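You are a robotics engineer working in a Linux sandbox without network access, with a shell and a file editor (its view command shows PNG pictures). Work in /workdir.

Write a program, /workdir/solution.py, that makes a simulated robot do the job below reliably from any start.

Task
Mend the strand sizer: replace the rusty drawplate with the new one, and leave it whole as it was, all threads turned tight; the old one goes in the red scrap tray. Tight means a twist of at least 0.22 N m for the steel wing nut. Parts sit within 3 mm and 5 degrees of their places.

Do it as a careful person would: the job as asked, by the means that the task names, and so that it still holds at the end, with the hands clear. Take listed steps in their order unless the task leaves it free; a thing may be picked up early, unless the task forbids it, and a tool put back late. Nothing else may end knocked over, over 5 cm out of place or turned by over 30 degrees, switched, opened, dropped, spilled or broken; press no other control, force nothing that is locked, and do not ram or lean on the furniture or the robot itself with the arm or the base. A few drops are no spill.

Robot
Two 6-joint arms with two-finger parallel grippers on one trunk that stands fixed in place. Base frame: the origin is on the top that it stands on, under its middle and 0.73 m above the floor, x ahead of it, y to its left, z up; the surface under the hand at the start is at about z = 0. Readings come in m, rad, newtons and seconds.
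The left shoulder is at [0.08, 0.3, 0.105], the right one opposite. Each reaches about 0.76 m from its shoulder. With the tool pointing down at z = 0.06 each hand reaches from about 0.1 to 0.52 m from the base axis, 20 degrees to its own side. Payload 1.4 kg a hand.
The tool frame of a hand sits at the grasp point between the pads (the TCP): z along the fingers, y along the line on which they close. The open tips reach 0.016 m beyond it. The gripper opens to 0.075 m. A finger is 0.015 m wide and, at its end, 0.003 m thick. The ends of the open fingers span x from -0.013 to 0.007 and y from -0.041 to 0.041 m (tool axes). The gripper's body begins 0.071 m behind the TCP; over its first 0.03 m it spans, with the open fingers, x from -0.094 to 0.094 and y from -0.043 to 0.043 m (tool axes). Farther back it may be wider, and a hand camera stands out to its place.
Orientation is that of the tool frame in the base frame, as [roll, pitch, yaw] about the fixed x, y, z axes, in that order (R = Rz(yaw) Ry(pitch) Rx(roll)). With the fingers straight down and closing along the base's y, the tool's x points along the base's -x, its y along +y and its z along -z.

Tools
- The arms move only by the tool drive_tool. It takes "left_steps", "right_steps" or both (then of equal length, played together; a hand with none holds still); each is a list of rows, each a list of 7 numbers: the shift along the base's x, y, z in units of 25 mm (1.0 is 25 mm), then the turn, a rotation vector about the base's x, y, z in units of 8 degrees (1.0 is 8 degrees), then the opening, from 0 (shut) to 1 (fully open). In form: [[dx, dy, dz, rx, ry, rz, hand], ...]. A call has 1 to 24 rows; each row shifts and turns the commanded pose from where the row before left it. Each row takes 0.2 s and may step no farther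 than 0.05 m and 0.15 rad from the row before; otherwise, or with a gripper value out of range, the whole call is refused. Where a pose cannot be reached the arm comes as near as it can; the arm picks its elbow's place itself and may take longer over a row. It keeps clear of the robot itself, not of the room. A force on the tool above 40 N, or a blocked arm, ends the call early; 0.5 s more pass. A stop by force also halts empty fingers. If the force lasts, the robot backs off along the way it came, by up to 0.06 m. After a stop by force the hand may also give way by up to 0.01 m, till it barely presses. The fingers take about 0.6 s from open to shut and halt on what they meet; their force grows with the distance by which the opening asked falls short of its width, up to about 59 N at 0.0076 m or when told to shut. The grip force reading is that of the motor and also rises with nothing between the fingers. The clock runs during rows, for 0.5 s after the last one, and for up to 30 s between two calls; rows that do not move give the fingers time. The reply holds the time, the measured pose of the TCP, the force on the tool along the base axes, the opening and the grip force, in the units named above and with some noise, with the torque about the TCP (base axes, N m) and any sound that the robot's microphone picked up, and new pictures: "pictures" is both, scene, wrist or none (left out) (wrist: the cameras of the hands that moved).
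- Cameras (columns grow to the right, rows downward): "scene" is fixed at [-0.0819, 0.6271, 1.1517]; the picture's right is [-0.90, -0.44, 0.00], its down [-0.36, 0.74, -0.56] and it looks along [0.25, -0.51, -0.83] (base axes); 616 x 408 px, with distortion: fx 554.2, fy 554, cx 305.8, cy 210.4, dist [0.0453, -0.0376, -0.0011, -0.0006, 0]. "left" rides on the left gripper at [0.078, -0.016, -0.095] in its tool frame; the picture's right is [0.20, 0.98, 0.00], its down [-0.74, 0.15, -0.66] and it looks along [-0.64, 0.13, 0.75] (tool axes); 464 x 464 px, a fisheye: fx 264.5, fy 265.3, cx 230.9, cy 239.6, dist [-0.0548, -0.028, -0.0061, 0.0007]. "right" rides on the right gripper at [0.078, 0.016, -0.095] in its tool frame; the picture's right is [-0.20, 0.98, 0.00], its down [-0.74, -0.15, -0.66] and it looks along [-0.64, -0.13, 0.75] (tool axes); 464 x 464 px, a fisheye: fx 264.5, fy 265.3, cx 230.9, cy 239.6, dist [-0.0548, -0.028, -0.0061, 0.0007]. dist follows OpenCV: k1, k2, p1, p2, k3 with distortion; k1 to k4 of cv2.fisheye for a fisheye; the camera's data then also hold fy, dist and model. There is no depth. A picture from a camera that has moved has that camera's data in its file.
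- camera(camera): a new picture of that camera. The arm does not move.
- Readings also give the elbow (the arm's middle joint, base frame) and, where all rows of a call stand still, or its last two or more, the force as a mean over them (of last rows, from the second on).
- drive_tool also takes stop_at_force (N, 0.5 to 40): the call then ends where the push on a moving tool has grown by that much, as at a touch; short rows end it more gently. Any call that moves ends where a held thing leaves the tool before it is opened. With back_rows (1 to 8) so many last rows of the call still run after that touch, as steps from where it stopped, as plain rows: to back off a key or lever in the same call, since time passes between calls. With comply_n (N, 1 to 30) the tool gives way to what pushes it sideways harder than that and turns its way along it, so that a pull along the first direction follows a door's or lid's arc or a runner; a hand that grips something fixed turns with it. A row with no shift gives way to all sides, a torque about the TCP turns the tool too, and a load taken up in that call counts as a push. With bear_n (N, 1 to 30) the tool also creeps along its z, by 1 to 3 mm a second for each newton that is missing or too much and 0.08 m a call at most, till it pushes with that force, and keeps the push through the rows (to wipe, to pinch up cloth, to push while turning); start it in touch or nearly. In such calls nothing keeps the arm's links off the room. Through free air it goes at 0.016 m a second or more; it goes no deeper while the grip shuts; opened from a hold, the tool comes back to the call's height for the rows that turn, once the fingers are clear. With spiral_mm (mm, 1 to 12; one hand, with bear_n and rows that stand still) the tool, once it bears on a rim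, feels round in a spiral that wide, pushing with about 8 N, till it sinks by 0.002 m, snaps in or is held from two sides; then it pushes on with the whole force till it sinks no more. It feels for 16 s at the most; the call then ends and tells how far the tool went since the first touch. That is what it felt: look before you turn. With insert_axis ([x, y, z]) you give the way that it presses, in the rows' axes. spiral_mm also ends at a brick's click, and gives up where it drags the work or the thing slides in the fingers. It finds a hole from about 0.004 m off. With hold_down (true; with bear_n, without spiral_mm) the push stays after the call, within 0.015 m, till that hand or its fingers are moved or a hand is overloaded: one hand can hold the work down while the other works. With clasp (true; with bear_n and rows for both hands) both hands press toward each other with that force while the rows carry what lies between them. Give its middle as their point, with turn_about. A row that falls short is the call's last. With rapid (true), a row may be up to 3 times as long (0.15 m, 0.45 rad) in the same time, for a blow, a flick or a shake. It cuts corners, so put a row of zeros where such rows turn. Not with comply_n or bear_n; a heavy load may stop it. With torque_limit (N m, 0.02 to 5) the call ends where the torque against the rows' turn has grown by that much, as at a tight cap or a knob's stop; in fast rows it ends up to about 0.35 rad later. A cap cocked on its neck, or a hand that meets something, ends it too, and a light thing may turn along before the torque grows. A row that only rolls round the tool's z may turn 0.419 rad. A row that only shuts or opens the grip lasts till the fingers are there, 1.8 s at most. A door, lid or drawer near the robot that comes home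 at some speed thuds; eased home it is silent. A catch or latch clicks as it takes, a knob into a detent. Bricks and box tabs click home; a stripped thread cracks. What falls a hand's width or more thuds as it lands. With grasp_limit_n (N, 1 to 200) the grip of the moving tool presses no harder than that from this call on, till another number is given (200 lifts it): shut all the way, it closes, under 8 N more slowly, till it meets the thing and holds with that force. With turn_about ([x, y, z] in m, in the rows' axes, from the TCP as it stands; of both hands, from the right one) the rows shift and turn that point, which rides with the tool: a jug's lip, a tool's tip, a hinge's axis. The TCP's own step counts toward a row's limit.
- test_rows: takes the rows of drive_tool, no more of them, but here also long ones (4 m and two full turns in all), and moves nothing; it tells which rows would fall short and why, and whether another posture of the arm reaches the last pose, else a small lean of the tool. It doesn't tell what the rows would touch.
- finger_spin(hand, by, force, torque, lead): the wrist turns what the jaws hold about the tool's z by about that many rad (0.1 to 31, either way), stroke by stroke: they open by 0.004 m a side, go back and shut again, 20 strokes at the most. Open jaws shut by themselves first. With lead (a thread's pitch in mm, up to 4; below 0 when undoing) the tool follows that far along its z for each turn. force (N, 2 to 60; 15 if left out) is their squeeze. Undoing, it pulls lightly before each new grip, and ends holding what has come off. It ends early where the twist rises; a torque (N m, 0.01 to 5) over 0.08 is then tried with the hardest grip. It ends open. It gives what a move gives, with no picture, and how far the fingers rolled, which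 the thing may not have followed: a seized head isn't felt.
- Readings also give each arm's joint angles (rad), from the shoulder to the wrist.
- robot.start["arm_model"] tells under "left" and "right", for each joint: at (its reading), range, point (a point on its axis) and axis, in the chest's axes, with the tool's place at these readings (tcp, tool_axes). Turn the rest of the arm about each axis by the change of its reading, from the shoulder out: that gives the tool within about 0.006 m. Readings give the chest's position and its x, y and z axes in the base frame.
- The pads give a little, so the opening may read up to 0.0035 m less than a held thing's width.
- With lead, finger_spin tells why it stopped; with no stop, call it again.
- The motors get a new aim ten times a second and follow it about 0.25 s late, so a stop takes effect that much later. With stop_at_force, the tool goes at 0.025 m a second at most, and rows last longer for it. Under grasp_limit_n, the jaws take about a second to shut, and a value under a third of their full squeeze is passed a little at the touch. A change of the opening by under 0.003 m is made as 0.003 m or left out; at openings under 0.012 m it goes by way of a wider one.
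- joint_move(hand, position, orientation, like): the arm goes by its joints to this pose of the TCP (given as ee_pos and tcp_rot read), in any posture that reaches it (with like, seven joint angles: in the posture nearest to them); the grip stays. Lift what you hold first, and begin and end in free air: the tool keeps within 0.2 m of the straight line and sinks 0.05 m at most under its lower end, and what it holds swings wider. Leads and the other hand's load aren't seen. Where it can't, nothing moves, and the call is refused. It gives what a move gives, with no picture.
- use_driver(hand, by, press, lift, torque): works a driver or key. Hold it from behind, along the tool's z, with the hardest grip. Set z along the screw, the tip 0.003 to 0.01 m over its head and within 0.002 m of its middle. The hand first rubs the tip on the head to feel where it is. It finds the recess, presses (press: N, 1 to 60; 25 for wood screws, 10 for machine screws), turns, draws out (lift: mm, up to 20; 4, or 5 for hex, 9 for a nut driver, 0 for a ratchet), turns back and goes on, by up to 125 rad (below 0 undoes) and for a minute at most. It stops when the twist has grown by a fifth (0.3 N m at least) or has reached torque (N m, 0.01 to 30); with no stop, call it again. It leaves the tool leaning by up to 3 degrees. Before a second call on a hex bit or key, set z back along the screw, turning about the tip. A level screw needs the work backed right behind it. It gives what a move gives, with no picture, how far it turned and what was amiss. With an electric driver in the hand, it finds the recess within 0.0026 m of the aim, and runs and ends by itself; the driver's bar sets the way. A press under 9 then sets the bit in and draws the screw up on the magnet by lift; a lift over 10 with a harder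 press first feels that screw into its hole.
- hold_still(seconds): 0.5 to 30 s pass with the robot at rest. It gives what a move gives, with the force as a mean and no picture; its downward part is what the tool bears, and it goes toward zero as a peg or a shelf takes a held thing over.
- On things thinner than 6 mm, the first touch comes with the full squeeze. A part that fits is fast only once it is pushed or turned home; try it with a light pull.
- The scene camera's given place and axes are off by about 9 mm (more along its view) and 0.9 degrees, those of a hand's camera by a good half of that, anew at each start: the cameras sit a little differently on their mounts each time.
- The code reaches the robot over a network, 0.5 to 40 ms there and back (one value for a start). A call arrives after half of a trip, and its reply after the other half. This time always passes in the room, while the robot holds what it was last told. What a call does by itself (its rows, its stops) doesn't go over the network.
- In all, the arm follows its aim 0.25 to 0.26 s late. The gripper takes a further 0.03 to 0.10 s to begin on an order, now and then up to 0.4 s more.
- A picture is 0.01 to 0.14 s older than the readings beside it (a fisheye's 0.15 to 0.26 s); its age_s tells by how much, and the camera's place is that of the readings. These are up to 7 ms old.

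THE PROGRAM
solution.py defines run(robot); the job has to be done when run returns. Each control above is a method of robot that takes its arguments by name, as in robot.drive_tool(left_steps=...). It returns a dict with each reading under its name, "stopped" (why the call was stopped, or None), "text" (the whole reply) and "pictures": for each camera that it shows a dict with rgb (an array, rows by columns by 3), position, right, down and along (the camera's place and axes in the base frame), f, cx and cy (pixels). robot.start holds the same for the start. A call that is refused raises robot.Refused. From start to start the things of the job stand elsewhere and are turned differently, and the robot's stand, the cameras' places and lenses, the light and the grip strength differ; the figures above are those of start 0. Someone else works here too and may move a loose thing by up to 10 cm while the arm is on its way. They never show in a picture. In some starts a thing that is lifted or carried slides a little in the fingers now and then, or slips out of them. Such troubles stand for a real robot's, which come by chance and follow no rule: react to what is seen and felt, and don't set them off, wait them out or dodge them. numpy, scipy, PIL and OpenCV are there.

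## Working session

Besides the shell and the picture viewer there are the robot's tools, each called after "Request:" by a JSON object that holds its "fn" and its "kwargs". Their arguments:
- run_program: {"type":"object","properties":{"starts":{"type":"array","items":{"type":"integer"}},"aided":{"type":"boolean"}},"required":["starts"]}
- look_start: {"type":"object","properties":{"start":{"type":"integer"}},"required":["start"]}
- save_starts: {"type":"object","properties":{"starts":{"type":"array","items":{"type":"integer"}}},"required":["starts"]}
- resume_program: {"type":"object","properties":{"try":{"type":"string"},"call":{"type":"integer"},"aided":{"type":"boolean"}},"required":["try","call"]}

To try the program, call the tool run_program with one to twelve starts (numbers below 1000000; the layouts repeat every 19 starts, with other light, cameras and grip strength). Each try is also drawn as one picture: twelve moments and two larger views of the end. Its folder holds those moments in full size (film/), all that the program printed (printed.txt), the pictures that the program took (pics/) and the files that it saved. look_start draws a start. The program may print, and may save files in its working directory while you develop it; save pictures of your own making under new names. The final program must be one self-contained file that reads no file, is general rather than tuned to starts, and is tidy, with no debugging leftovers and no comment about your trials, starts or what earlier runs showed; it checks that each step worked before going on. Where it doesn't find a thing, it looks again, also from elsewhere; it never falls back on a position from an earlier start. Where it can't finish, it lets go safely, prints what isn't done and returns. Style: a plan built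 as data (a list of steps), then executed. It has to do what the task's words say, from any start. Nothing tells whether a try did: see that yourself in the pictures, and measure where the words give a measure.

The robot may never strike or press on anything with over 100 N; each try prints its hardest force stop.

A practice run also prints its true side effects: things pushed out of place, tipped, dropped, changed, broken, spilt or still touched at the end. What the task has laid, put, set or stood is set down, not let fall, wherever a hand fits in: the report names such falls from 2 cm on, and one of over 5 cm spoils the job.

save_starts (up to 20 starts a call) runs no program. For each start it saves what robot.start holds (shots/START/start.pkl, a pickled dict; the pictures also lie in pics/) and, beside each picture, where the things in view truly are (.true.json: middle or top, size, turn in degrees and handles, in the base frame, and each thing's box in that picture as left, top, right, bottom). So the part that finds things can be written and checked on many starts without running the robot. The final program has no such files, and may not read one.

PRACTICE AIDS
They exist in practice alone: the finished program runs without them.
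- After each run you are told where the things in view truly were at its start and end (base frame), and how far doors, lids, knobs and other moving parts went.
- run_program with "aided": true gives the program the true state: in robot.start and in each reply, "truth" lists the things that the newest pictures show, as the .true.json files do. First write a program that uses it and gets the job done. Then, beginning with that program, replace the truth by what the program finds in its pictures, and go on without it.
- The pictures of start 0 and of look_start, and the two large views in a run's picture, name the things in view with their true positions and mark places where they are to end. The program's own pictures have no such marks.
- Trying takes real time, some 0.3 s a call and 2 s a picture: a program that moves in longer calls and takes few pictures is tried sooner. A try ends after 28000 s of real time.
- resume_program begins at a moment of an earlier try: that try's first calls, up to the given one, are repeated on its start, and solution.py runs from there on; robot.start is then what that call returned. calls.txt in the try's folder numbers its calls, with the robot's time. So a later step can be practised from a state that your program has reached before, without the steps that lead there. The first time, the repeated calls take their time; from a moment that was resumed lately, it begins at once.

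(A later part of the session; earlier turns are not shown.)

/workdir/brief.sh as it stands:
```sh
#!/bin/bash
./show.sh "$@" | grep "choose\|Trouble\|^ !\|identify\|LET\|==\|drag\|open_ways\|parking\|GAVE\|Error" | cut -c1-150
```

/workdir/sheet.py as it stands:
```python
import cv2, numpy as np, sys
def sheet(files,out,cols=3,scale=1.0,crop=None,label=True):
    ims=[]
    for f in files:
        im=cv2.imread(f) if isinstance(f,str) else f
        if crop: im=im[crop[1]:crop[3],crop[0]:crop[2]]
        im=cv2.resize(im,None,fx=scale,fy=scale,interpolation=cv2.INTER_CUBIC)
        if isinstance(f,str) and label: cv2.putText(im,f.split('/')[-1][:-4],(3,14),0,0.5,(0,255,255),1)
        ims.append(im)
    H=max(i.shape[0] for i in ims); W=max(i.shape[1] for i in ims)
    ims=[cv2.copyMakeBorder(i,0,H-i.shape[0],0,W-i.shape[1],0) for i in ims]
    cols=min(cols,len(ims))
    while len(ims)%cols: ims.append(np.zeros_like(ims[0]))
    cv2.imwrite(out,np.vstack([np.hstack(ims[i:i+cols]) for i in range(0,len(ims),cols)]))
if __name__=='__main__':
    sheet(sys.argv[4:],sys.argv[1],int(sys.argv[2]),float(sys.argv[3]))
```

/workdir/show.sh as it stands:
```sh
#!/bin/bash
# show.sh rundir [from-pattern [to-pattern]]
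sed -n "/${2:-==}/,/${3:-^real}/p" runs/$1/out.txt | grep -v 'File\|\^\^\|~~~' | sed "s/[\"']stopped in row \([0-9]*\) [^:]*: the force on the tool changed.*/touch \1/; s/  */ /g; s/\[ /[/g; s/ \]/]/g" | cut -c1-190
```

```bash
cd /workdir && ./show.sh 038_start200 "== 7" | sed -n 1,140p; ls runs/038_start200/v0[2-4]*
```

```text
== 7 put_on new plate call 251 t=443.7 real 1556
 choose #251 t=443.7 new plate right [0. 0. 50.] w 3/24 makeshift 0.00 lean 0 roll 87
 go #253 t=453.4 tool [-10. 375.95 164.79] roll -0 lag [0.7 -0.4 -0.2] F [1.81 -0.69 0.5] Tz -0.01 gap 74.9
 go #255 t=457.7 tool [-1.18 -249.72 87.56] roll 86 lag [-0.3 0.5 0.6] F [0.59 0.7 0.9] Tz 0.01 gap 54.6
 look 257 right tool [-1.69 -249.93 86.88] located False jump [0. 0. 0. 0. 0. 0.]
 follow #257 t=458.6 new plate True [-0.1 -251.66 6.06 -0. 0. 0.08]
 settle #258 t=459.9 miss 1.1 tool [-0.79 -251. 86.91] roll 87 lag [-1.5 1. 0.3] F [-0.3 0.5 0.5] Tz -0.02 gap 23.8
 look 260 right tool [1.02 -252.55 57.36] located False jump [0. 0. 0. 0. 0. 0.]
 follow #260 t=461.6 new plate True [-0. -251.89 5.13 -0. 0. 0.11]
 settle #261 t=462.7 miss 0.7 tool [-0.19 -251.74 55.74] roll 88 lag [-0.6 0.2 0.2] F [-0.5 -0.5 0.5] Tz -0.00 gap 23.8
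 grip #262 t=463.8 tool [0.01 -251.85 55.1] roll 87 lag [-0.4 0.1 -0.4] F [-0.11 1. -0.6] Tz -0.03 gap 2.1
 look 263 right tool [0.01 -251.85 55.1] located False jump [0. 0. 0. 0. 0. 0.]
 felt (0, [138]) held [-0.58 -0.05 50.08] change [0.08 0.76 -0.11 -0.41 0.5 0.12] at [0.08 -251.13 5.02 -0.41 0.5 0.23]
 look 265 right tool [-0.12 -251.62 80.26] located False jump [0. 0. 0. 0. 0. 0.]
 felt (177, [214, 216, 213, 183, 60]) held [-0.58 -0.05 50.08] change [0. 0. 0. 0. 0. 0.] at [-0.12 -250.9 30.18 -0.41 0.57 0.22]
 truth [('drawplate', 0, -250, 59, -90.0, 0)]
 lift #265 t=466.5 tool [-0.12 -251.62 80.26] roll 87 lag [-0.5 0.3 -1.3] F [-0.1 -0.6 -1.8] Tz 0.01 gap 2.1
LET GO new plate row 1
 ! 267 ['heard: thud']
Trouble: the new plate has slipped out of the fingers
 go #271 t=485.3 tool [25.1 -228.46 159.48] roll -56 lag [-0.1 -0.1 -0.5] F [0.3 -0.6 1.] Tz 0.02 gap 19.9
 look 273 right tool [25.05 -227.12 159.14] located True jump [0.15 1.33 0.34 0.3 -0.07 0.02]
 truth [('drawplate', -42, -225, 5, -90.0, 98)]
 go #274 t=489.1 tool [32.07 -209.12 159.67] roll -0 lag [0.3 0.3 -0.3] F [-0.2 -0.3 1.4] Tz -0.04 gap 74.9
 look 275 right tool [32.33 -209.53 160.45] located True jump [0.26 -0.42 0.78 -0.01 -0.17 -0.42]
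 go #276 t=491.7 tool [17.97 -194.02 159.13] roll 56 lag [-0.4 0.2 -0.7] F [0.79 1.11 1.5] Tz -0.04 gap 74.9
 look 277 right tool [18.51 -194.39 159.35] located True jump [0.54 -0.37 0.22 -0.01 -0.13 -0.23]
 oddities #277 t=491.7 view 273 1520@[-36. -221. 0.] 178@[30. -122. 0.]
 oddities #277 t=491.7 view 275 1757@[-33. -224. 4.] 255@[-19. -118. 0.] 81@[84. -102. 0.]
 oddities #277 t=491.7 view 277 1737@[-35. -221. 0.] 232@[59. -134. 0.] 142@[-59. -93. 0.]
 go #279 t=500.8 tool [-20.28 -238.72 103.79] roll -55 lag [-0.4 0.2 -0.2] F [2. -0.28 0.7] Tz 0.06 gap 74.9
 look 280 right tool [-20.13 -237.16 104.34] located True jump [0.15 1.56 0.55 0.23 -0.14 0.18]
 go #281 t=503.4 tool [-13.62 -219.49 103.73] roll -1 lag [-0.5 0.6 -0.2] F [-0.4 -0.1 0.5] Tz 0.00 gap 74.9
 look 282 right tool [-12.98 -220.51 103.87] located True jump [0.64 -1.01 0.14 -0.06 -0.03 -0.41]
 go #283 t=506.0 tool [-26.08 -204.37 103.39] roll 54 lag [0.3 0.6 -0.6] F [1.2 -0.29 0.1] Tz -0.01 gap 74.9
 look 284 right tool [-25.74 -205.37 103.11] located True jump [0.33 -1. -0.28 -0.13 -0.02 -0.41]
 oddities #284 t=506.0 view 280 1679@[-32. -222. 4.] 211@[26. -120. 0.]
 oddities #284 t=506.0 view 282 1951@[-28. -226. 4.] 235@[-23. -131. 0.] 90@[92. -201. 0.]
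 oddities #284 t=506.0 view 284 2149@[-34. -224. 0.] 241@[9. -136. 0.]
 lopsided 1.1898846958932763
 identify #284 t=506.0 new plate near [-32.43 -224.04 0.] True merit 1.48 [-68.1 -225.51 1.88] tilt 82
 choose #284 t=506.0 new plate right [-15.5 38.18 27.5] w 55/75 makeshift 3.95 lean 8 roll 66
 go #286 t=523.6 tool [-44.93 -188.08 33.34] roll 66 lag [0.3 -0.7 0.1] F [-0. 0.4 1.5] Tz 0.01 gap 74.9
 look 288 right tool [-45.03 -188.08 33.34] located False jump [0. -0. -0. -0. 0. 0.]
 follow #288 t=524.3 new plate True [-69.35 -225.19 1.59 0.89 81.76 -0.2]
 settle #288 t=524.3 miss 1.4 tool [-45.03 -188.08 33.34] roll 66 lag [0.2 -0.7 0.1] F [0.5 0.3 0.3] Tz -0.02 gap 74.9
 ! 289 [touch 1
Trouble: the right arm was stopped: stopped in row 1 (right hand): the force on the tool changed by as much as was asked; the commanded pose now lies on the row's line, as far along as the t
 choose #291 t=528.0 new plate right [-15.5 38.14 27.5] w 55/75 makeshift 3.95 lean 8 roll 65
 go #293 t=530.7 tool [-45.16 -186.13 31.44] roll 65 lag [0.4 1.4 -1.2] F [0.01 -0.8 1.1] Tz -0.03 gap 74.9
 look 295 right tool [-45.16 -186.13 31.44] located False jump [0. -0. -0. -0. -0. 0.]
 follow #295 t=531.4 new plate True [-69.38 -224.72 0.96 0.63 81.81 -0.2]
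 settle #295 t=531.4 miss 1.2 tool [-45.16 -186.13 31.44] roll 65 lag [0.4 1.4 -1.2] F [1.1 -0.39 -0.3] Tz 0.01 gap 74.9
 look 297 right tool [-44.77 -186.72 22.44] located False jump [0. -0. -0. -0. 0. 0.]
 follow #297 t=532.8 new plate True [-69.53 -224.75 0.9 0.48 81.81 -0.43]
 settle #302 t=537.0 miss 1.2 tool [-45.23 -186.96 20.1] roll 65 lag [-4.1 1.5 0.8] F [-9.9 -11.78 17.8] Tz 0.99 gap 74.5
 grip #303 t=538.4 tool [-44.74 -185.06 19.37] roll 62 lag [-3.6 3.5 0.1] F [-0.34 -6.9 15.3] Tz -0.04 gap 54.6
 look 304 right tool [-44.74 -185.06 19.37] located False jump [0. 0. 0. 0. 0. 0.]
 felt (0, [199]) held [38.69 27.63 14.51] change [-0.2 2.34 -2.29 2.32 0.43 -0.72] at [-71.8 -222.39 0.77 1.88 82.23 -2.68]
 truth [('drawplate', -44, -224, 5, -93.0, 98)]
 ! 305 ['stopped in row 4 (right hand): the held thing left the tool; the commanded pose is now the meas']
Trouble: the new plate has slipped out of the fingers
 go #309 t=548.9 tool [-27.73 -238.37 159.77] roll -54 lag [0.6 -0.1 -0.2] F [-0.2 -0.1 -0.] Tz 0.03 gap 66.5
 look 311 right tool [-29.05 -237.8 159.76] located True jump [-1.12 0.75 0.02 0.21 0.22 0.13]
 truth [('drawplate', -44, -224, 5, -89.0, 97)]
 go #312 t=552.5 tool [-22.9 -219.59 159.74] roll -0 lag [-0.7 -0.5 -0.3] F [-0.7 -0.61 -1.] Tz -0.01 gap 74.9
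 look 313 right tool [-22.5 -220.31 159.87] located True jump [0.4 -0.72 0.13 -0.06 -0.03 -0.36]
 go #314 t=555.3 tool [-35.19 -204.37 159.48] roll 55 lag [0.6 -0.1 -0.5] F [-1.69 -1.01 -1.3] Tz 0.00 gap 74.9
 look 315 right tool [-35.19 -204.37 159.48] located False jump [0. -0. -0. -0. 0. 0.]
 oddities #315 t=555.3 view 311 1519@[-41. -222. 0.] 174@[25. -116. 0.]
 oddities #315 t=555.3 view 313 1700@[-36. -220. 0.] 193@[-22. -118. 0.] 99@[-37. -288. 0.]
 oddities #315 t=555.3 view 315 2224@[-40. -224. 0.] 297@[-1. -135. 0.] 182@[-297. -17. 0.]
 go #317 t=565.9 tool [-26.97 -238.69 100.64] roll -54 lag [-0.4 0.1 0.7] F [0.5 0.2 0.7] Tz 0.01 gap 74.9
 look 318 right tool [-27.33 -238.17 100.71] located True jump [-0.36 0.52 0.07 0.08 0.07 0.07]
 go #319 t=568.6 tool [-21.05 -219.56 99.85] roll -0 lag [-0.2 0.2 -0.2] F [-1.4 -0.51 0.1] Tz 0.00 gap 74.9
 look 320 right tool [-20.47 -220.27 100.29] located True jump [0.58 -0.71 0.44 -0.03 -0.1 -0.27]
 go #321 t=571.2 tool [-33.82 -204.64 99.99] roll 54 lag [0.7 0.1 0.1] F [0.49 1.1 0.6] Tz -0.02 gap 74.9
 look 322 right tool [-33.54 -204.76 100.07] located True jump [0.28 -0.12 0.08 0. -0.07 -0.13]
 oddities #322 t=571.2 view 318 1412@[-37. -222. 0.] 198@[24. -118. 0.]
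 oddities #322 t=571.2 view 320 1820@[-32. -224. 4.] 176@[-23. -118. 0.] 144@[88. -210. 0.]
 oddities #322 t=571.2 view 322 2007@[-38. -223. 0.] 258@[28. -128. 0.]
 lopsided 1.1680823060358312
 identify #322 t=571.2 new plate near [-37.01 -223.29 0.] True merit 1.63 [-70.28 -224.8 1.84] tilt 81
 choose #322 t=571.2 new plate right [-15.5 37.85 27.5] w 55/75 makeshift 3.95 lean 9 roll -114
 go #324 t=593.0 tool [-48.48 -186.1 33.24] roll -114 lag [-0.6 0.1 0.1] F [0.5 0. 1.6] Tz -0.00 gap 74.9
 look 326 right tool [-48.72 -184.64 33.16] located True jump [0.08 1.22 0.14 0.21 -0.07 0.19]
 follow #326 t=593.7 new plate True [-70.97 -223.97 0.34 -0.92 81.44 0.27]
 settle #326 t=593.7 miss 2.0 tool [-48.72 -184.64 33.16] roll -114 lag [-0.9 0.4 -0.1] F [-0.6 -0.2 0.1] Tz -0.00 gap 74.9
 look 328 right tool [-44.17 -181.89 23.33] located True jump [-0.25 0.37 0.19 0.1 0.03 0.04]
 follow #328 t=595.3 new plate True [-71.14 -223.89 -0.61 -0.82 81.44 0.24]
 settle #333 t=599.6 miss 6.7 tool [-42.98 -180.75 20.54] roll -115 lag [6.8 8. 5.2] F [-2.1 0.58 10.9] Tz 0.06 gap 74.9
Trouble: the fingers did not close on the new plate
 go #338 t=606.2 tool [-29.91 -237.98 160.5] roll -55 lag [0.4 0.4 0.5] F [-1.01 0.69 -1.1] Tz 0.00 gap 66.5
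 look 340 right tool [-30.59 -238.11 160.26] located True jump [-0.88 -0.31 -0.22 -0.09 0.21 0.06]
 truth [('drawplate', -44, -223, 5, -94.0, 97)]
 go #341 t=609.7 tool [-25.33 -219.75 160.53] roll -0 lag [-0.9 -0.8 0.5] F [-1.1 0.19 -0.9] Tz -0.03 gap 74.9
 look 342 right tool [-24.68 -219.96 160.98] located True jump [0.65 -0.21 0.45 0.02 -0.18 -0.56]
 go #343 t=612.5 tool [-38.54 -204.32 159.81] roll 55 lag [-0.5 -0.2 -0.1] F [1.5 0.31 0.2] Tz 0.01 gap 74.9
 look 344 right tool [-38.54 -204.32 159.81] located False jump [-0. -0. 0. -0. 0. 0.]
 oddities #344 t=612.5 view 340 1495@[-41. -217. 0.] 177@[30. -115. 0.]
 oddities #344 t=612.5 view 342 1778@[-35. -219. 0.] 203@[-21. -120. 0.]
 oddities #344 t=612.5 view 344 2225@[-42. -220. 0.] 259@[4. -136. 0.] 121@[-298. -14. 0.]
 go #346 t=623.0 tool [-29.47 -235.09 99.59] roll -55 lag [-1.7 -0.1 -0.3] F [0.1 -0.1 1.] Tz 0.05 gap 74.9
 look 347 right tool [-30.07 -234.34 99.7] located True jump [-0.6 0.75 0.11 0.13 0.1 0.17]
 go #348 t=625.8 tool [-21.47 -216.22 100.36] roll -0 lag [0.5 -0.4 0.4] F [-0.09 -0.8 -0.3] Tz -0.00 gap 74.9
 look 349 right tool [-21.22 -217.21 100.25] located True jump [0.25 -0.98 -0.11 -0.09 0.01 -0.35]
 go #350 t=628.6 tool [-35.24 -200.6 100.36] roll 54 lag [0.6 0.3 0.3] F [0.79 0.81 0.7] Tz -0.05 gap 74.9
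 look 351 right tool [-35.16 -200.74 100.34] located True jump [0.08 -0.14 -0.02 -0.02 -0.01 -0.04]
 oddities #351 t=628.6 view 347 1353@[-38. -216. 0.] 216@[27. -118. 0.]
 oddities #351 t=628.6 view 349 1726@[-33. -220. 4.] 181@[-27. -117. 0.] 105@[82. -199. 0.]
 oddities #351 t=628.6 view 351 1923@[-39. -220. 0.] 225@[9. -133. 0.]
 lopsided 1.1867961060129681
 identify #351 t=628.6 new plate near [-38.29 -219.64 0.] True merit 1.55 [-70.7 -221.83 2.72] tilt 83
 choose #351 t=628.6 new plate right [-15.5 37.86 27.5] w 55/75 makeshift 3.95 lean 7 roll 62
 go #353 t=646.6 tool [-45.5 -185.9 34.05] roll 62 lag [-1.1 -0.8 0.7] F [-0.8 0.29 0.8] Tz -0.01 gap 74.9
 look 355 right tool [-45.7 -185.91 33.76] located False jump [0. 0. 0. -0. 0. -0.]
 follow #355 t=647.3 new plate True [-71.27 -221.72 1.38 2.57 83.04 -3.9]
 settle #356 t=648.6 miss 1.6 tool [-45.06 -185.54 33.37] roll 61 lag [-1.8 -0.8 1.8] F [-2.82 1.98 9.7] Tz 0.05 gap 74.5
 ! 357 ['stopped in row 1 (right hand): the force on the tool passed its limit at 47 N (the readings are']
Trouble: the right arm was stopped: stopped in row 1 (right hand): the force on the tool passed its limit at 47 N (the readings are from after the stop); the commanded pose is now the measur
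 choose #359 t=652.1 new plate right [-15.5 37.83 27.5] w 55/64 makeshift 4.43 lean 7 roll 61
 go #361 t=654.9 tool [-47.39 -187.25 33.56] roll 61 lag [-2.8 -1.7 1.3] F [-2.72 2.18 9.4] Tz 0.09 gap 74.9
 look 363 right tool [-44.17 -187.19 33.39] located False jump [0. 0. 0. 0. 0. 0.]
 follow #363 t=655.8 new plate True [-71.65 -221.21 1.37 2.6 83.05 -3.87]
 settle #365 t=657.8 miss 2.0 tool [-44.48 -186.58 33.03] roll 62 lag [1.7 -4.5 3.3] F [-2. 0.28 10.4] Tz 0.04 gap 63.7
 ! 366 ['stopped in row 1 (right hand): the force on the tool passed its limit at 44 N (the readings are']
Trouble: the right arm was stopped: stopped in row 1 (right hand): the force on the tool passed its limit at 44 N (the readings are from after the stop); the commanded pose is now the measur
 choose #368 t=661.5 new plate right [-15.5 37.84 27.5] w 55/75 makeshift 3.95 lean 7 roll 61
 go #370 t=664.4 tool [-48.17 -186.06 33.51] roll 61 lag [-3.2 -1. 1.3] F [-3.52 2.77 14.2] Tz 0.06 gap 74.5
 look 372 right tool [-48.27 -186.15 33.51] located False jump [0. 0. 0. -0. -0. -0.]
 follow #372 t=665.1 new plate True [-71.06 -221.64 1.3 2.62 82.98 -3.97]
 settle #377 t=669.2 miss 4.6 tool [-48.76 -186.6 31.81] roll 61 lag [-7.4 -4. 2.1] F [-8.74 4.23 18.7] Tz 0.08 gap 74.2
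 ! 378 ['stopped in row 1 (right hand): the force on the tool passed its limit at 54 N (the readings are']
Trouble: the right arm was stopped: stopped in row 1 (right hand): the force on the tool passed its limit at 54 N (the readings are from after the stop); the commanded pose is now the measur
 choose #380 t=672.4 new plate right [-15.5 37.83 27.5] w 55/64 makeshift 4.43 lean 7 roll 61
 go #382 t=675.1 tool [-46.65 -186.96 33.02] roll 61 lag [-2.3 -1.4 0.8] F [-6.33 3.75 19.1] Tz 0.13 gap 74.2
 look 384 right tool [-42.65 -187.08 32.54] located False jump [0. 0. 0. 0. 0. 0.]
 follow #384 t=676.0 new plate True [-71.94 -221.28 0.87 2.6 83.07 -3.85]
 settle #389 t=679.9 miss 3.2 tool [-42.94 -186.81 31.98] roll 62 lag [5.3 -4.6 3.] F [-5.01 1.56 17.3] Tz 0.04 gap 64.0
 ! 390 ['stopped in row 1 (right hand): the force on the tool passed its limit at 54 N (the readings are']
runs/038_start200/v0200.jpg
runs/038_start200/v0204.jpg
runs/038_start200/v0206.jpg
runs/038_start200/v0212.jpg
runs/038_start200/v0215.jpg
runs/038_start200/v0222.jpg
runs/038_start200/v0228.jpg
runs/038_start200/v0231.jpg
runs/038_start200/v0235.jpg
runs/038_start200/v0237.jpg
runs/038_start200/v0239.jpg
runs/038_start200/v0243.jpg
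runs/038_start200/v0251.jpg
runs/038_start200/v0257.jpg
runs/038_start200/v0260.jpg
runs/038_start200/v0263.jpg
runs/038_start200/v0265.jpg
runs/038_start200/v0273.jpg
runs/038_start200/v0275.jpg
runs/038_start200/v0277.jpg
runs/038_start200/v0280.jpg
runs/038_start200/v0282.jpg
runs/038_start200/v0284.jpg
runs/038_start200/v0288.jpg
runs/038_start200/v0295.jpg
runs/038_start200/v0297.jpg
runs/038_start200/v0304.jpg
runs/038_start200/v0311.jpg
runs/038_start200/v0313.jpg
runs/038_start200/v0315.jpg
runs/038_start200/v0318.jpg
runs/038_start200/v0320.jpg
runs/038_start200/v0322.jpg
runs/038_start200/v0326.jpg
runs/038_start200/v0328.jpg
runs/038_start200/v0340.jpg
runs/038_start200/v0342.jpg
runs/038_start200/v0344.jpg
runs/038_start200/v0347.jpg
runs/038_start200/v0349.jpg
runs/038_start200/v0351.jpg
runs/038_start200/v0355.jpg
runs/038_start200/v0363.jpg
runs/038_start200/v0372.jpg
runs/038_start200/v0384.jpg
runs/038_start200/v0396.jpg
runs/038_start200/v0409.jpg
runs/038_start200/v0420.jpg
runs/038_start200/v0424.jpg
runs/038_start200/v0428.jpg
runs/038_start200/v0432.jpg
runs/038_start200/v0434.jpg
runs/038_start200/v0436.jpg
runs/038_start200/v0450.jpg
runs/038_start200/v0453.jpg
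runs/038_start200/v0460.jpg
```

```bash
cd /workdir && python3 sheet.py tmp/s200.jpg 4 1.0 runs/038_start200/v0284.jpg runs/038_start200/v0288.jpg runs/038_start200/v0297.jpg runs/038_start200/v0304.jpg runs/038_start200/v0355.jpg runs/038_start200/v0363.jpg runs/038_start200/v0436.jpg runs/038_start200/v0460.jpg; ./show.sh 038_start200 "== 7" | sed -n 140,260p
```

```text
 ! 390 ['stopped in row 1 (right hand): the force on the tool passed its limit at 54 N (the readings are']
Trouble: the right arm was stopped: stopped in row 1 (right hand): the force on the tool passed its limit at 54 N (the readings are from after the stop); the commanded pose is now the measur
 choose #392 t=683.2 new plate right [-15.5 37.85 27.5] w 55/75 makeshift 3.95 lean 7 roll 61
 go #394 t=685.9 tool [-47.56 -186.64 32.05] roll 61 lag [-2.3 -1.5 0.3] F [-6.64 5.25 19.1] Tz 0.05 gap 74.5
 look 396 right tool [-47.87 -187.12 31.83] located False jump [0. -0. -0. -0. -0. 0.]
 follow #396 t=686.6 new plate True [-72.18 -222.2 0.14 2.55 83.14 -3.98]
 settle #401 t=690.7 miss 2.7 tool [-47.68 -187.4 30.87] roll 61 lag [-5.2 -4.4 1.2] F [-8.75 6.23 25.] Tz 0.11 gap 74.5
 ! 402 ['stopped in row 1 (right hand): the force on the tool passed its limit at 61 N (the readings are']
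Trouble: the right arm was stopped: stopped in row 1 (right hand): the force on the tool passed its limit at 61 N (the readings are from after the stop); the commanded pose is now the measur
 choose #404 t=693.7 None
 open_ways #404 t=693.7 [[-35.0, 20.0], [-20.0, 35.0], [-40.0, 69.0], [-0.0, -120.0]]
 go #408 t=703.2 tool [-46.89 -225.24 57.58] roll -50 lag [-2. -1.2 -2.3] F [0.4 0.4 0.4] Tz 0.02 gap 0.0
 look 409 right tool [-47.8 -224.55 57.53] located True jump [-0.91 0.69 -0.05 0.19 0.18 0.12]
 settle #410 t=704.4 miss 1.1 tool [-44.82 -223.97 58.87] roll -50 lag [-1.9 -1. -3.4] F [-0.8 -0.51 0.1] Tz -0.00 gap 0.0
 ! 412 [touch 4
 lower #412 t=707.6 above 3.2 tool [-44.63 -223.83 23.13] roll -50 lag [0. 0. 0.] F [-1.1 0.29 2.2] Tz -0.01 gap 0.0
 drag #414 t=713.0 tool [-79.42 -201.93 53.01] roll -62 lag [0.2 -0.6 -5.8] F [-1.11 0.69 -0.9] Tz 0.01 gap 0.0
Trouble: no hand gets at the new plate
 go #418 t=717.1 tool [-54.34 -224.09 155.04] roll -54 lag [0. 0. 0.] F [-0.9 -0.31 -0.9] Tz 0.01 gap 19.9
 look 420 right tool [-54.51 -224.33 154.9] located True jump [-0.46 -0.4 0.05 -0.08 0.13 -0.04]
 truth [('drawplate', -60, -209, 1, -90.0, 90)]
 go #423 t=722.6 tool [-49.76 -203.06 159.91] roll -0 lag [0.7 0.3 -0.1] F [1.9 -0.48 1.] Tz -0.00 gap 74.9
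 look 424 right tool [-50.02 -203.24 160.2] located True jump [-0.26 -0.17 0.29 0.01 0.02 0.03]
 go #427 t=726.7 tool [-64.61 -190.42 160.46] roll 54 lag [1.2 0. 0.5] F [0.3 0.1 -1.] Tz 0.00 gap 74.9
 look 428 right tool [-65.16 -190.09 160.43] located True jump [-0.55 0.33 -0.03 0.01 0.15 0.37]
 oddities #428 t=726.7 view 420 1208@[-60. -205. 0.] 157@[28. -115. 0.]
 oddities #428 t=726.7 view 424 1178@[-59. -203. 0.] 186@[1. -127. 0.] 75@[98. -209. 0.]
 oddities #428 t=726.7 view 428 1385@[-61. -210. 0.] 376@[-324. -27. 0.] 204@[-1. -132. 0.]
 go #431 t=736.9 tool [-45.07 -222.48 99.7] roll -54 lag [-0. 0.9 -0.2] F [0.59 1.2 0.9] Tz 0.01 gap 74.9
 look 432 right tool [-44.68 -222.3 99.86] located True jump [0.38 0.18 0.15 0.04 -0.09 0.01]
 go #433 t=739.6 tool [-40.78 -203.17 99.49] roll -0 lag [0.9 0.7 -0.5] F [-0.6 -0. -0.2] Tz -0.02 gap 74.9
 look 434 right tool [-40.52 -203.8 99.29] located True jump [0.25 -0.64 -0.2 -0.08 -0.02 -0.39]
 go #435 t=742.5 tool [-55.26 -189.47 100.17] roll 54 lag [1.4 0.9 0.2] F [0.89 0.81 1.3] Tz -0.05 gap 74.9
 look 436 right tool [-55.37 -189.59 100.08] located True jump [-0.11 -0.12 -0.09 -0.03 0.04 0.03]
 oddities #436 t=742.5 view 432 986@[-58. -204. 0.] 206@[24. -117. 0.] 73@[73. -263. 0.]
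 oddities #436 t=742.5 view 434 924@[-58. -201. 0.] 162@[61. -158. 0.] 92@[-51. -114. 0.]
 oddities #436 t=742.5 view 436 1304@[-61. -209. 0.] 147@[-14. -122. 0.]
 lopsided 0.9274020319217033
 identify #436 t=742.5 new plate near [-58.39 -203.88 0.] True merit 1.59 [-87.64 -209.24 -0.55] tilt 88
 choose #436 t=742.5 new plate left [-14.91 42.22 27.5] w 55/75 makeshift 4.10 lean 15 roll -16
 go #438 t=764.7 tool [-10.89 -294.59 164.71] roll 0 lag [1.3 -0.2 -0.3] F [-0.4 -0.3 -0.4] Tz 0.02 gap 74.9
 ! 441 ['left hand out of reach, approached as far as the arm can: row 4 (row 4: the arm would meet the ']
Trouble: the left arm would meet the robot
 choose #443 t=774.6 new plate right [-13.57 34.57 27.5] w 55/64 makeshift 4.13 lean 15 roll 60
 go #446 t=783.5 tool [-11.34 376.38 164.95] roll -0 lag [-0.6 0.1 -0.1] F [-0.29 -0.7 -0.1] Tz -0.02 gap 74.9
 go #448 t=789.0 tool [-59.84 -175.19 28.23] roll 61 lag [1.5 -0.5 0.1] F [0. -0.2 0.4] Tz -0.03 gap 74.9
 look 450 right tool [-60.04 -175.32 28.23] located True jump [0.21 -0.54 0.28 -0.15 -0.09 0.04]
 follow #450 t=789.9 new plate True [-88.73 -209.08 0.18 0.59 88. 0.24]
 settle #451 t=791.7 miss 1.3 tool [-61.13 -174.68 28.11] roll 60 lag [2.1 -0.1 -0.8] F [1.6 0.31 0.3] Tz -0.00 gap 64.0
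 look 453 right tool [-62.7 -175.17 18.16] located False jump [0. 0. 0. 0. 0. 0.]
 follow #453 t=792.7 new plate True [-89.17 -208.43 -0.31 0.26 88. 0.04]
 settle #458 t=796.8 miss 3.4 tool [-64.7 -175.84 15.22] roll 59 lag [-5.6 -4.9 3.8] F [1.02 -2.99 26.] Tz 0.02 gap 63.7
 grip #459 t=797.7 tool [-67.89 -175.88 15.1] roll 59 lag [-8.8 -5. 3.6] F [-1.58 -2.51 27.3] Tz 0.11 gap 54.2
 look 460 right tool [-67.89 -175.88 15.1] located False jump [0. 0. 0. 0. 0. 0.]
 felt (0, [92]) held [37.64 20.27 6.6] change [0.69 -2.23 1.16 -1.34 -1.1 -0.66] at [-87.99 -210.66 -0.97 -1.31 86.89 0.54]
 truth [('drawplate', -66, -209, 1, -90.0, 90)]
 ! 461 ['stopped in row 3 (right hand): the held thing left the tool; the commanded pose is now the meas']
Trouble: the new plate has slipped out of the fingers
GAVE UP
 go #465 t=807.6 tool [-10.89 -294.93 164.42] roll 0 lag [1.3 -0.6 -0.5] F [-1.91 0.98 -0.9] Tz -0.00 gap 65.8
real 2527.1611235141754 cpu 207.867456058
```

View /workdir/tmp/s200.jpg

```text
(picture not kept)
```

```bash
cd /workdir && ./brief.sh 038_start194 "== 9" | head -60; echo; ./brief.sh 038_start196 "== 5" | head -70
```

```text
== 9 put_on right collar call 343 t=587.4 real 2080
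 choose #343 t=587.4 right collar right [0. 0. 18.5] w 21/42 makeshift 0.00 lean 0 roll 42
LET GO right collar row 7
 ! 358 ['heard: thud']
Trouble: the right collar has slipped out of the fingers
 identify #368 t=627.5 right collar near [0. -74. 96.] False merit 0.00 None
 identify #385 t=654.4 right collar near [-35.64 -73.79 22.] True merit 1.59 [-38.25 -76.68 22.1] tilt 0
 choose #385 t=654.4 right collar right [0. 0. 18.5] w 21/42 makeshift 0.00 lean 0 roll 123
Trouble: the right collar is not where it was
 identify #400 t=680.1 right collar near [0. -74. 96.] False merit 0.00 None
 identify #419 t=707.0 right collar near [-36.01 -72.91 22.] True merit 1.60 [-38.23 -76.6 22.12] tilt 0
 choose #419 t=707.0 right collar right [0. 0. 18.5] w 21/42 makeshift 0.00 lean 0 roll 123
Trouble: the right collar is not where it was
 identify #434 t=732.2 right collar near [0. -74. 96.] False merit 0.00 None
 identify #453 t=758.9 right collar near [-35.29 -73.63 22.] True merit 1.59 [-38.19 -76.33 22.06] tilt 0
 choose #453 t=758.9 right collar right [0. 0. 18.5] w 21/42 makeshift 0.00 lean 0 roll 122
Trouble: the right collar is not where it was
 identify #468 t=784.1 right collar near [0. -74. 96.] False merit 0.00 None
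 identify #487 t=810.6 right collar near [-35.48 -73.17 22.] True merit 1.61 [-38.26 -76.66 22.07] tilt 0
 choose #487 t=810.6 right collar right [0. 0. 18.5] w 21/42 makeshift 0.00 lean 0 roll 122
Trouble: the right collar is not where it was
 identify #502 t=835.8 right collar near [0. -74. 96.] False merit 0.00 None
 identify #521 t=863.0 right collar near [-35.5 -74.02 22.] True merit 1.62 [-38.29 -76.41 22.09] tilt 0
 choose #521 t=863.0 right collar left [0. 0. 18.5] w 21/42 makeshift 0.00 lean 0 roll -93
Trouble: the right collar is not where it was
 identify #540 t=907.5 right collar near [0. -74. 96.] False merit 0.00 None
 identify #559 t=934.2 right collar near [-35.53 -73.26 22.] True merit 1.61 [-38.2 -76.64 22.13] tilt 0
 choose #559 t=934.2 right collar right [0. 0. 18.5] w 21/42 makeshift 0.00 lean 0 roll 121
Trouble: the right collar is not where it was
 identify #574 t=959.5 right collar near [0. -74. 96.] False merit 0.00 None
 identify #593 t=986.0 right collar near [-35.14 -73.75 22.] True merit 1.58 [-38.26 -76.48 22.14] tilt 0
 choose #593 t=986.0 right collar right [0. 0. 18.5] w 21/42 makeshift 0.00 lean 0 roll 120
Trouble: the right collar is not where it was
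 identify #608 t=1011.1 right collar near [0. -74. 96.] False merit 0.00 None
 identify #627 t=1037.7 right collar near [-35.43 -73.79 22.] True merit 1.59 [-38.22 -76.56 22.16] tilt 0
 choose #627 t=1037.7 right collar left [0. 0. 18.5] w 21/42 makeshift 0.00 lean 0 roll -95
Trouble: the right collar is not where it was
 identify #647 t=1083.1 right collar near [0. -74. 96.] False merit 0.00 None
 identify #666 t=1109.9 right collar near [-35.57 -73.74 22.] True merit 1.59 [-38.23 -76.43 22.16] tilt 0
 choose #666 t=1109.9 right collar right [0. 0. 18.5] w 21/42 makeshift 0.00 lean 0 roll 119
Trouble: the right collar is not where it was
 identify #681 t=1134.6 right collar near [0. -74. 96.] False merit 0.00 None
 identify #700 t=1162.1 right collar near [-35.48 -73.61 22.] True merit 1.56 [-38.34 -76.55 22.17] tilt 0
 choose #700 t=1162.1 right collar left [0. 0. 18.5] w 21/42 makeshift 0.00 lean 0 roll -96
Trouble: the right collar is not where it was
 identify #720 t=1207.4 right collar near [0. -74. 96.] False merit 0.00 None
 identify #739 t=1234.5 right collar near [-35.47 -74.18 22.] True merit 1.60 [-38.27 -76.68 22.09] tilt 0
 choose #739 t=1234.5 right collar right [0. 0. 18.5] w 21/42 makeshift 0.00 lean 0 roll 118
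Trouble: the right collar is not where it was
GAVE UP

== 5 take_off clamp bar call 201 t=416.1 real 1400
 choose #201 t=416.1 clamp bar right [0. 0. 19.5] w 34/55 makeshift 0.00 lean 0 roll 31
 parking #212 t=430.0 clamp bar [-100. -0. 0. 0. 0. 0.]
LET GO clamp bar row 1
Trouble: the clamp bar has slipped out of the fingers
 identify #222 t=446.8 clamp bar near [0. 0. 80.] False merit 0.00 None
 identify #238 t=476.0 clamp bar near [-162.74 -13.65 0.] True merit 1.52 [-161.78 -15.33 -0.43] tilt 0
== 6 scrap rusty plate call 238 t=476.0 real 1589
 choose #238 t=476.0 rusty plate left [0. 15. 50.] w 3/24 makeshift 0.00 lean 0 roll -27
 ! 262 [touch 4
== 7 put_on new plate call 267 t=543.3 real 1785
 choose #267 t=543.3 new plate right [0. 0. 50.] w 3/24 makeshift 0.00 lean 0 roll 87
 ! 298 [touch 5
== 8 put_on clamp bar call 302 t=595.3 real 1990
 choose #302 t=595.3 clamp bar left [0. 0. 19.5] w 34/55 makeshift 0.00 lean 5 roll -23
 ! 306 ['left hand out of reach, approached as far as the arm can: row 4 (row 4: the arm would meet the ']
Trouble: the left arm would meet the robot
 choose #308 t=619.1 clamp bar right [0. -36.75 16.04] w 34/55 makeshift 3.60 lean 40 roll -28
 ! 318 ['right hand out of reach, approached as far as the arm can: row 1 (row 1: the arm would meet the']
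Trouble: the right arm would meet the robot
 choose #320 t=645.5 clamp bar left [0. -32.72 18.14] w 34/55 makeshift 3.35 lean 15 roll -22
 ! 328 ['left hand out of reach, approached as far as the arm can: row 2 (row 2: the arm would meet the ']
Trouble: the left arm would meet the robot
 choose #330 t=674.8 clamp bar left [0. -24.75 17.09] w 34/55 makeshift 3.50 lean 30 roll -21
 ! 332 ['left hand out of reach, approached as far as the arm can: row 2 (row 2: the arm would meet the ']
Trouble: the left arm would meet the robot
 choose #334 t=684.2 clamp bar left [0. -6.75 16.04] w 34/55 makeshift 2.40 lean 40 roll -22
 ! 336 ['left hand out of reach, approached as far as the arm can: row 1 (row 1: the arm would meet the ']
Trouble: the left arm would meet the robot
 choose #338 t=702.4 clamp bar right [0. -32.72 18.14] w 34/43 makeshift 3.83 lean 15 roll -28
 ! 343 ['right hand out of reach, approached as far as the arm can: row 5 (row 5: the arm would meet the']
Trouble: the right arm would meet the robot
 choose #345 t=726.1 clamp bar right [0. 32.72 18.14] w 34/43 makeshift 5.03 lean 15 roll -22
 ! 347 ['right hand out of reach, approached as far as the arm can: row 1 (row 1: the arm would meet the']
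Trouble: the right arm would meet the robot
 choose #349 t=734.7 clamp bar left [0. -36.75 16.04] w 34/55 makeshift 3.60 lean 40 roll -21
 ! 357 ['left hand out of reach, approached as far as the arm can: row 2 (row 2: the arm would meet the ']
Trouble: the left arm would meet the robot
 choose #359 t=769.1 clamp bar right [0. -36.75 16.04] w 34/55 makeshift 3.60 lean 40 roll -29
 ! 363 ['right hand out of reach, approached as far as the arm can: row 4 (row 4: the arm would meet the']
Trouble: the right arm would meet the robot
 choose #365 t=790.7 clamp bar right [0. 36.75 16.04] w 34/43 makeshift 5.28 lean 40 roll -22
 ! 368 ['right hand out of reach, approached as far as the arm can: row 3 (row 3: the arm would meet the']
Trouble: the right arm would meet the robot
 choose #370 t=801.6 clamp bar right [0. -30. 21.83] w 34/43 makeshift 4.68 lean 0 roll -28
 ! 372 ['right hand out of reach, approached as far as the arm can: row 3 (row 3: the arm would meet the']
Trouble: the right arm would meet the robot
 choose #374 t=811.1 clamp bar left [0. -24.75 17.09] w 34/55 makeshift 3.50 lean 30 roll -21
 ! 378 ['left hand out of reach, approached as far as the arm can: row 4 (row 4: the arm would meet the ']
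Trouble: the left arm would meet the robot
GAVE UP
```

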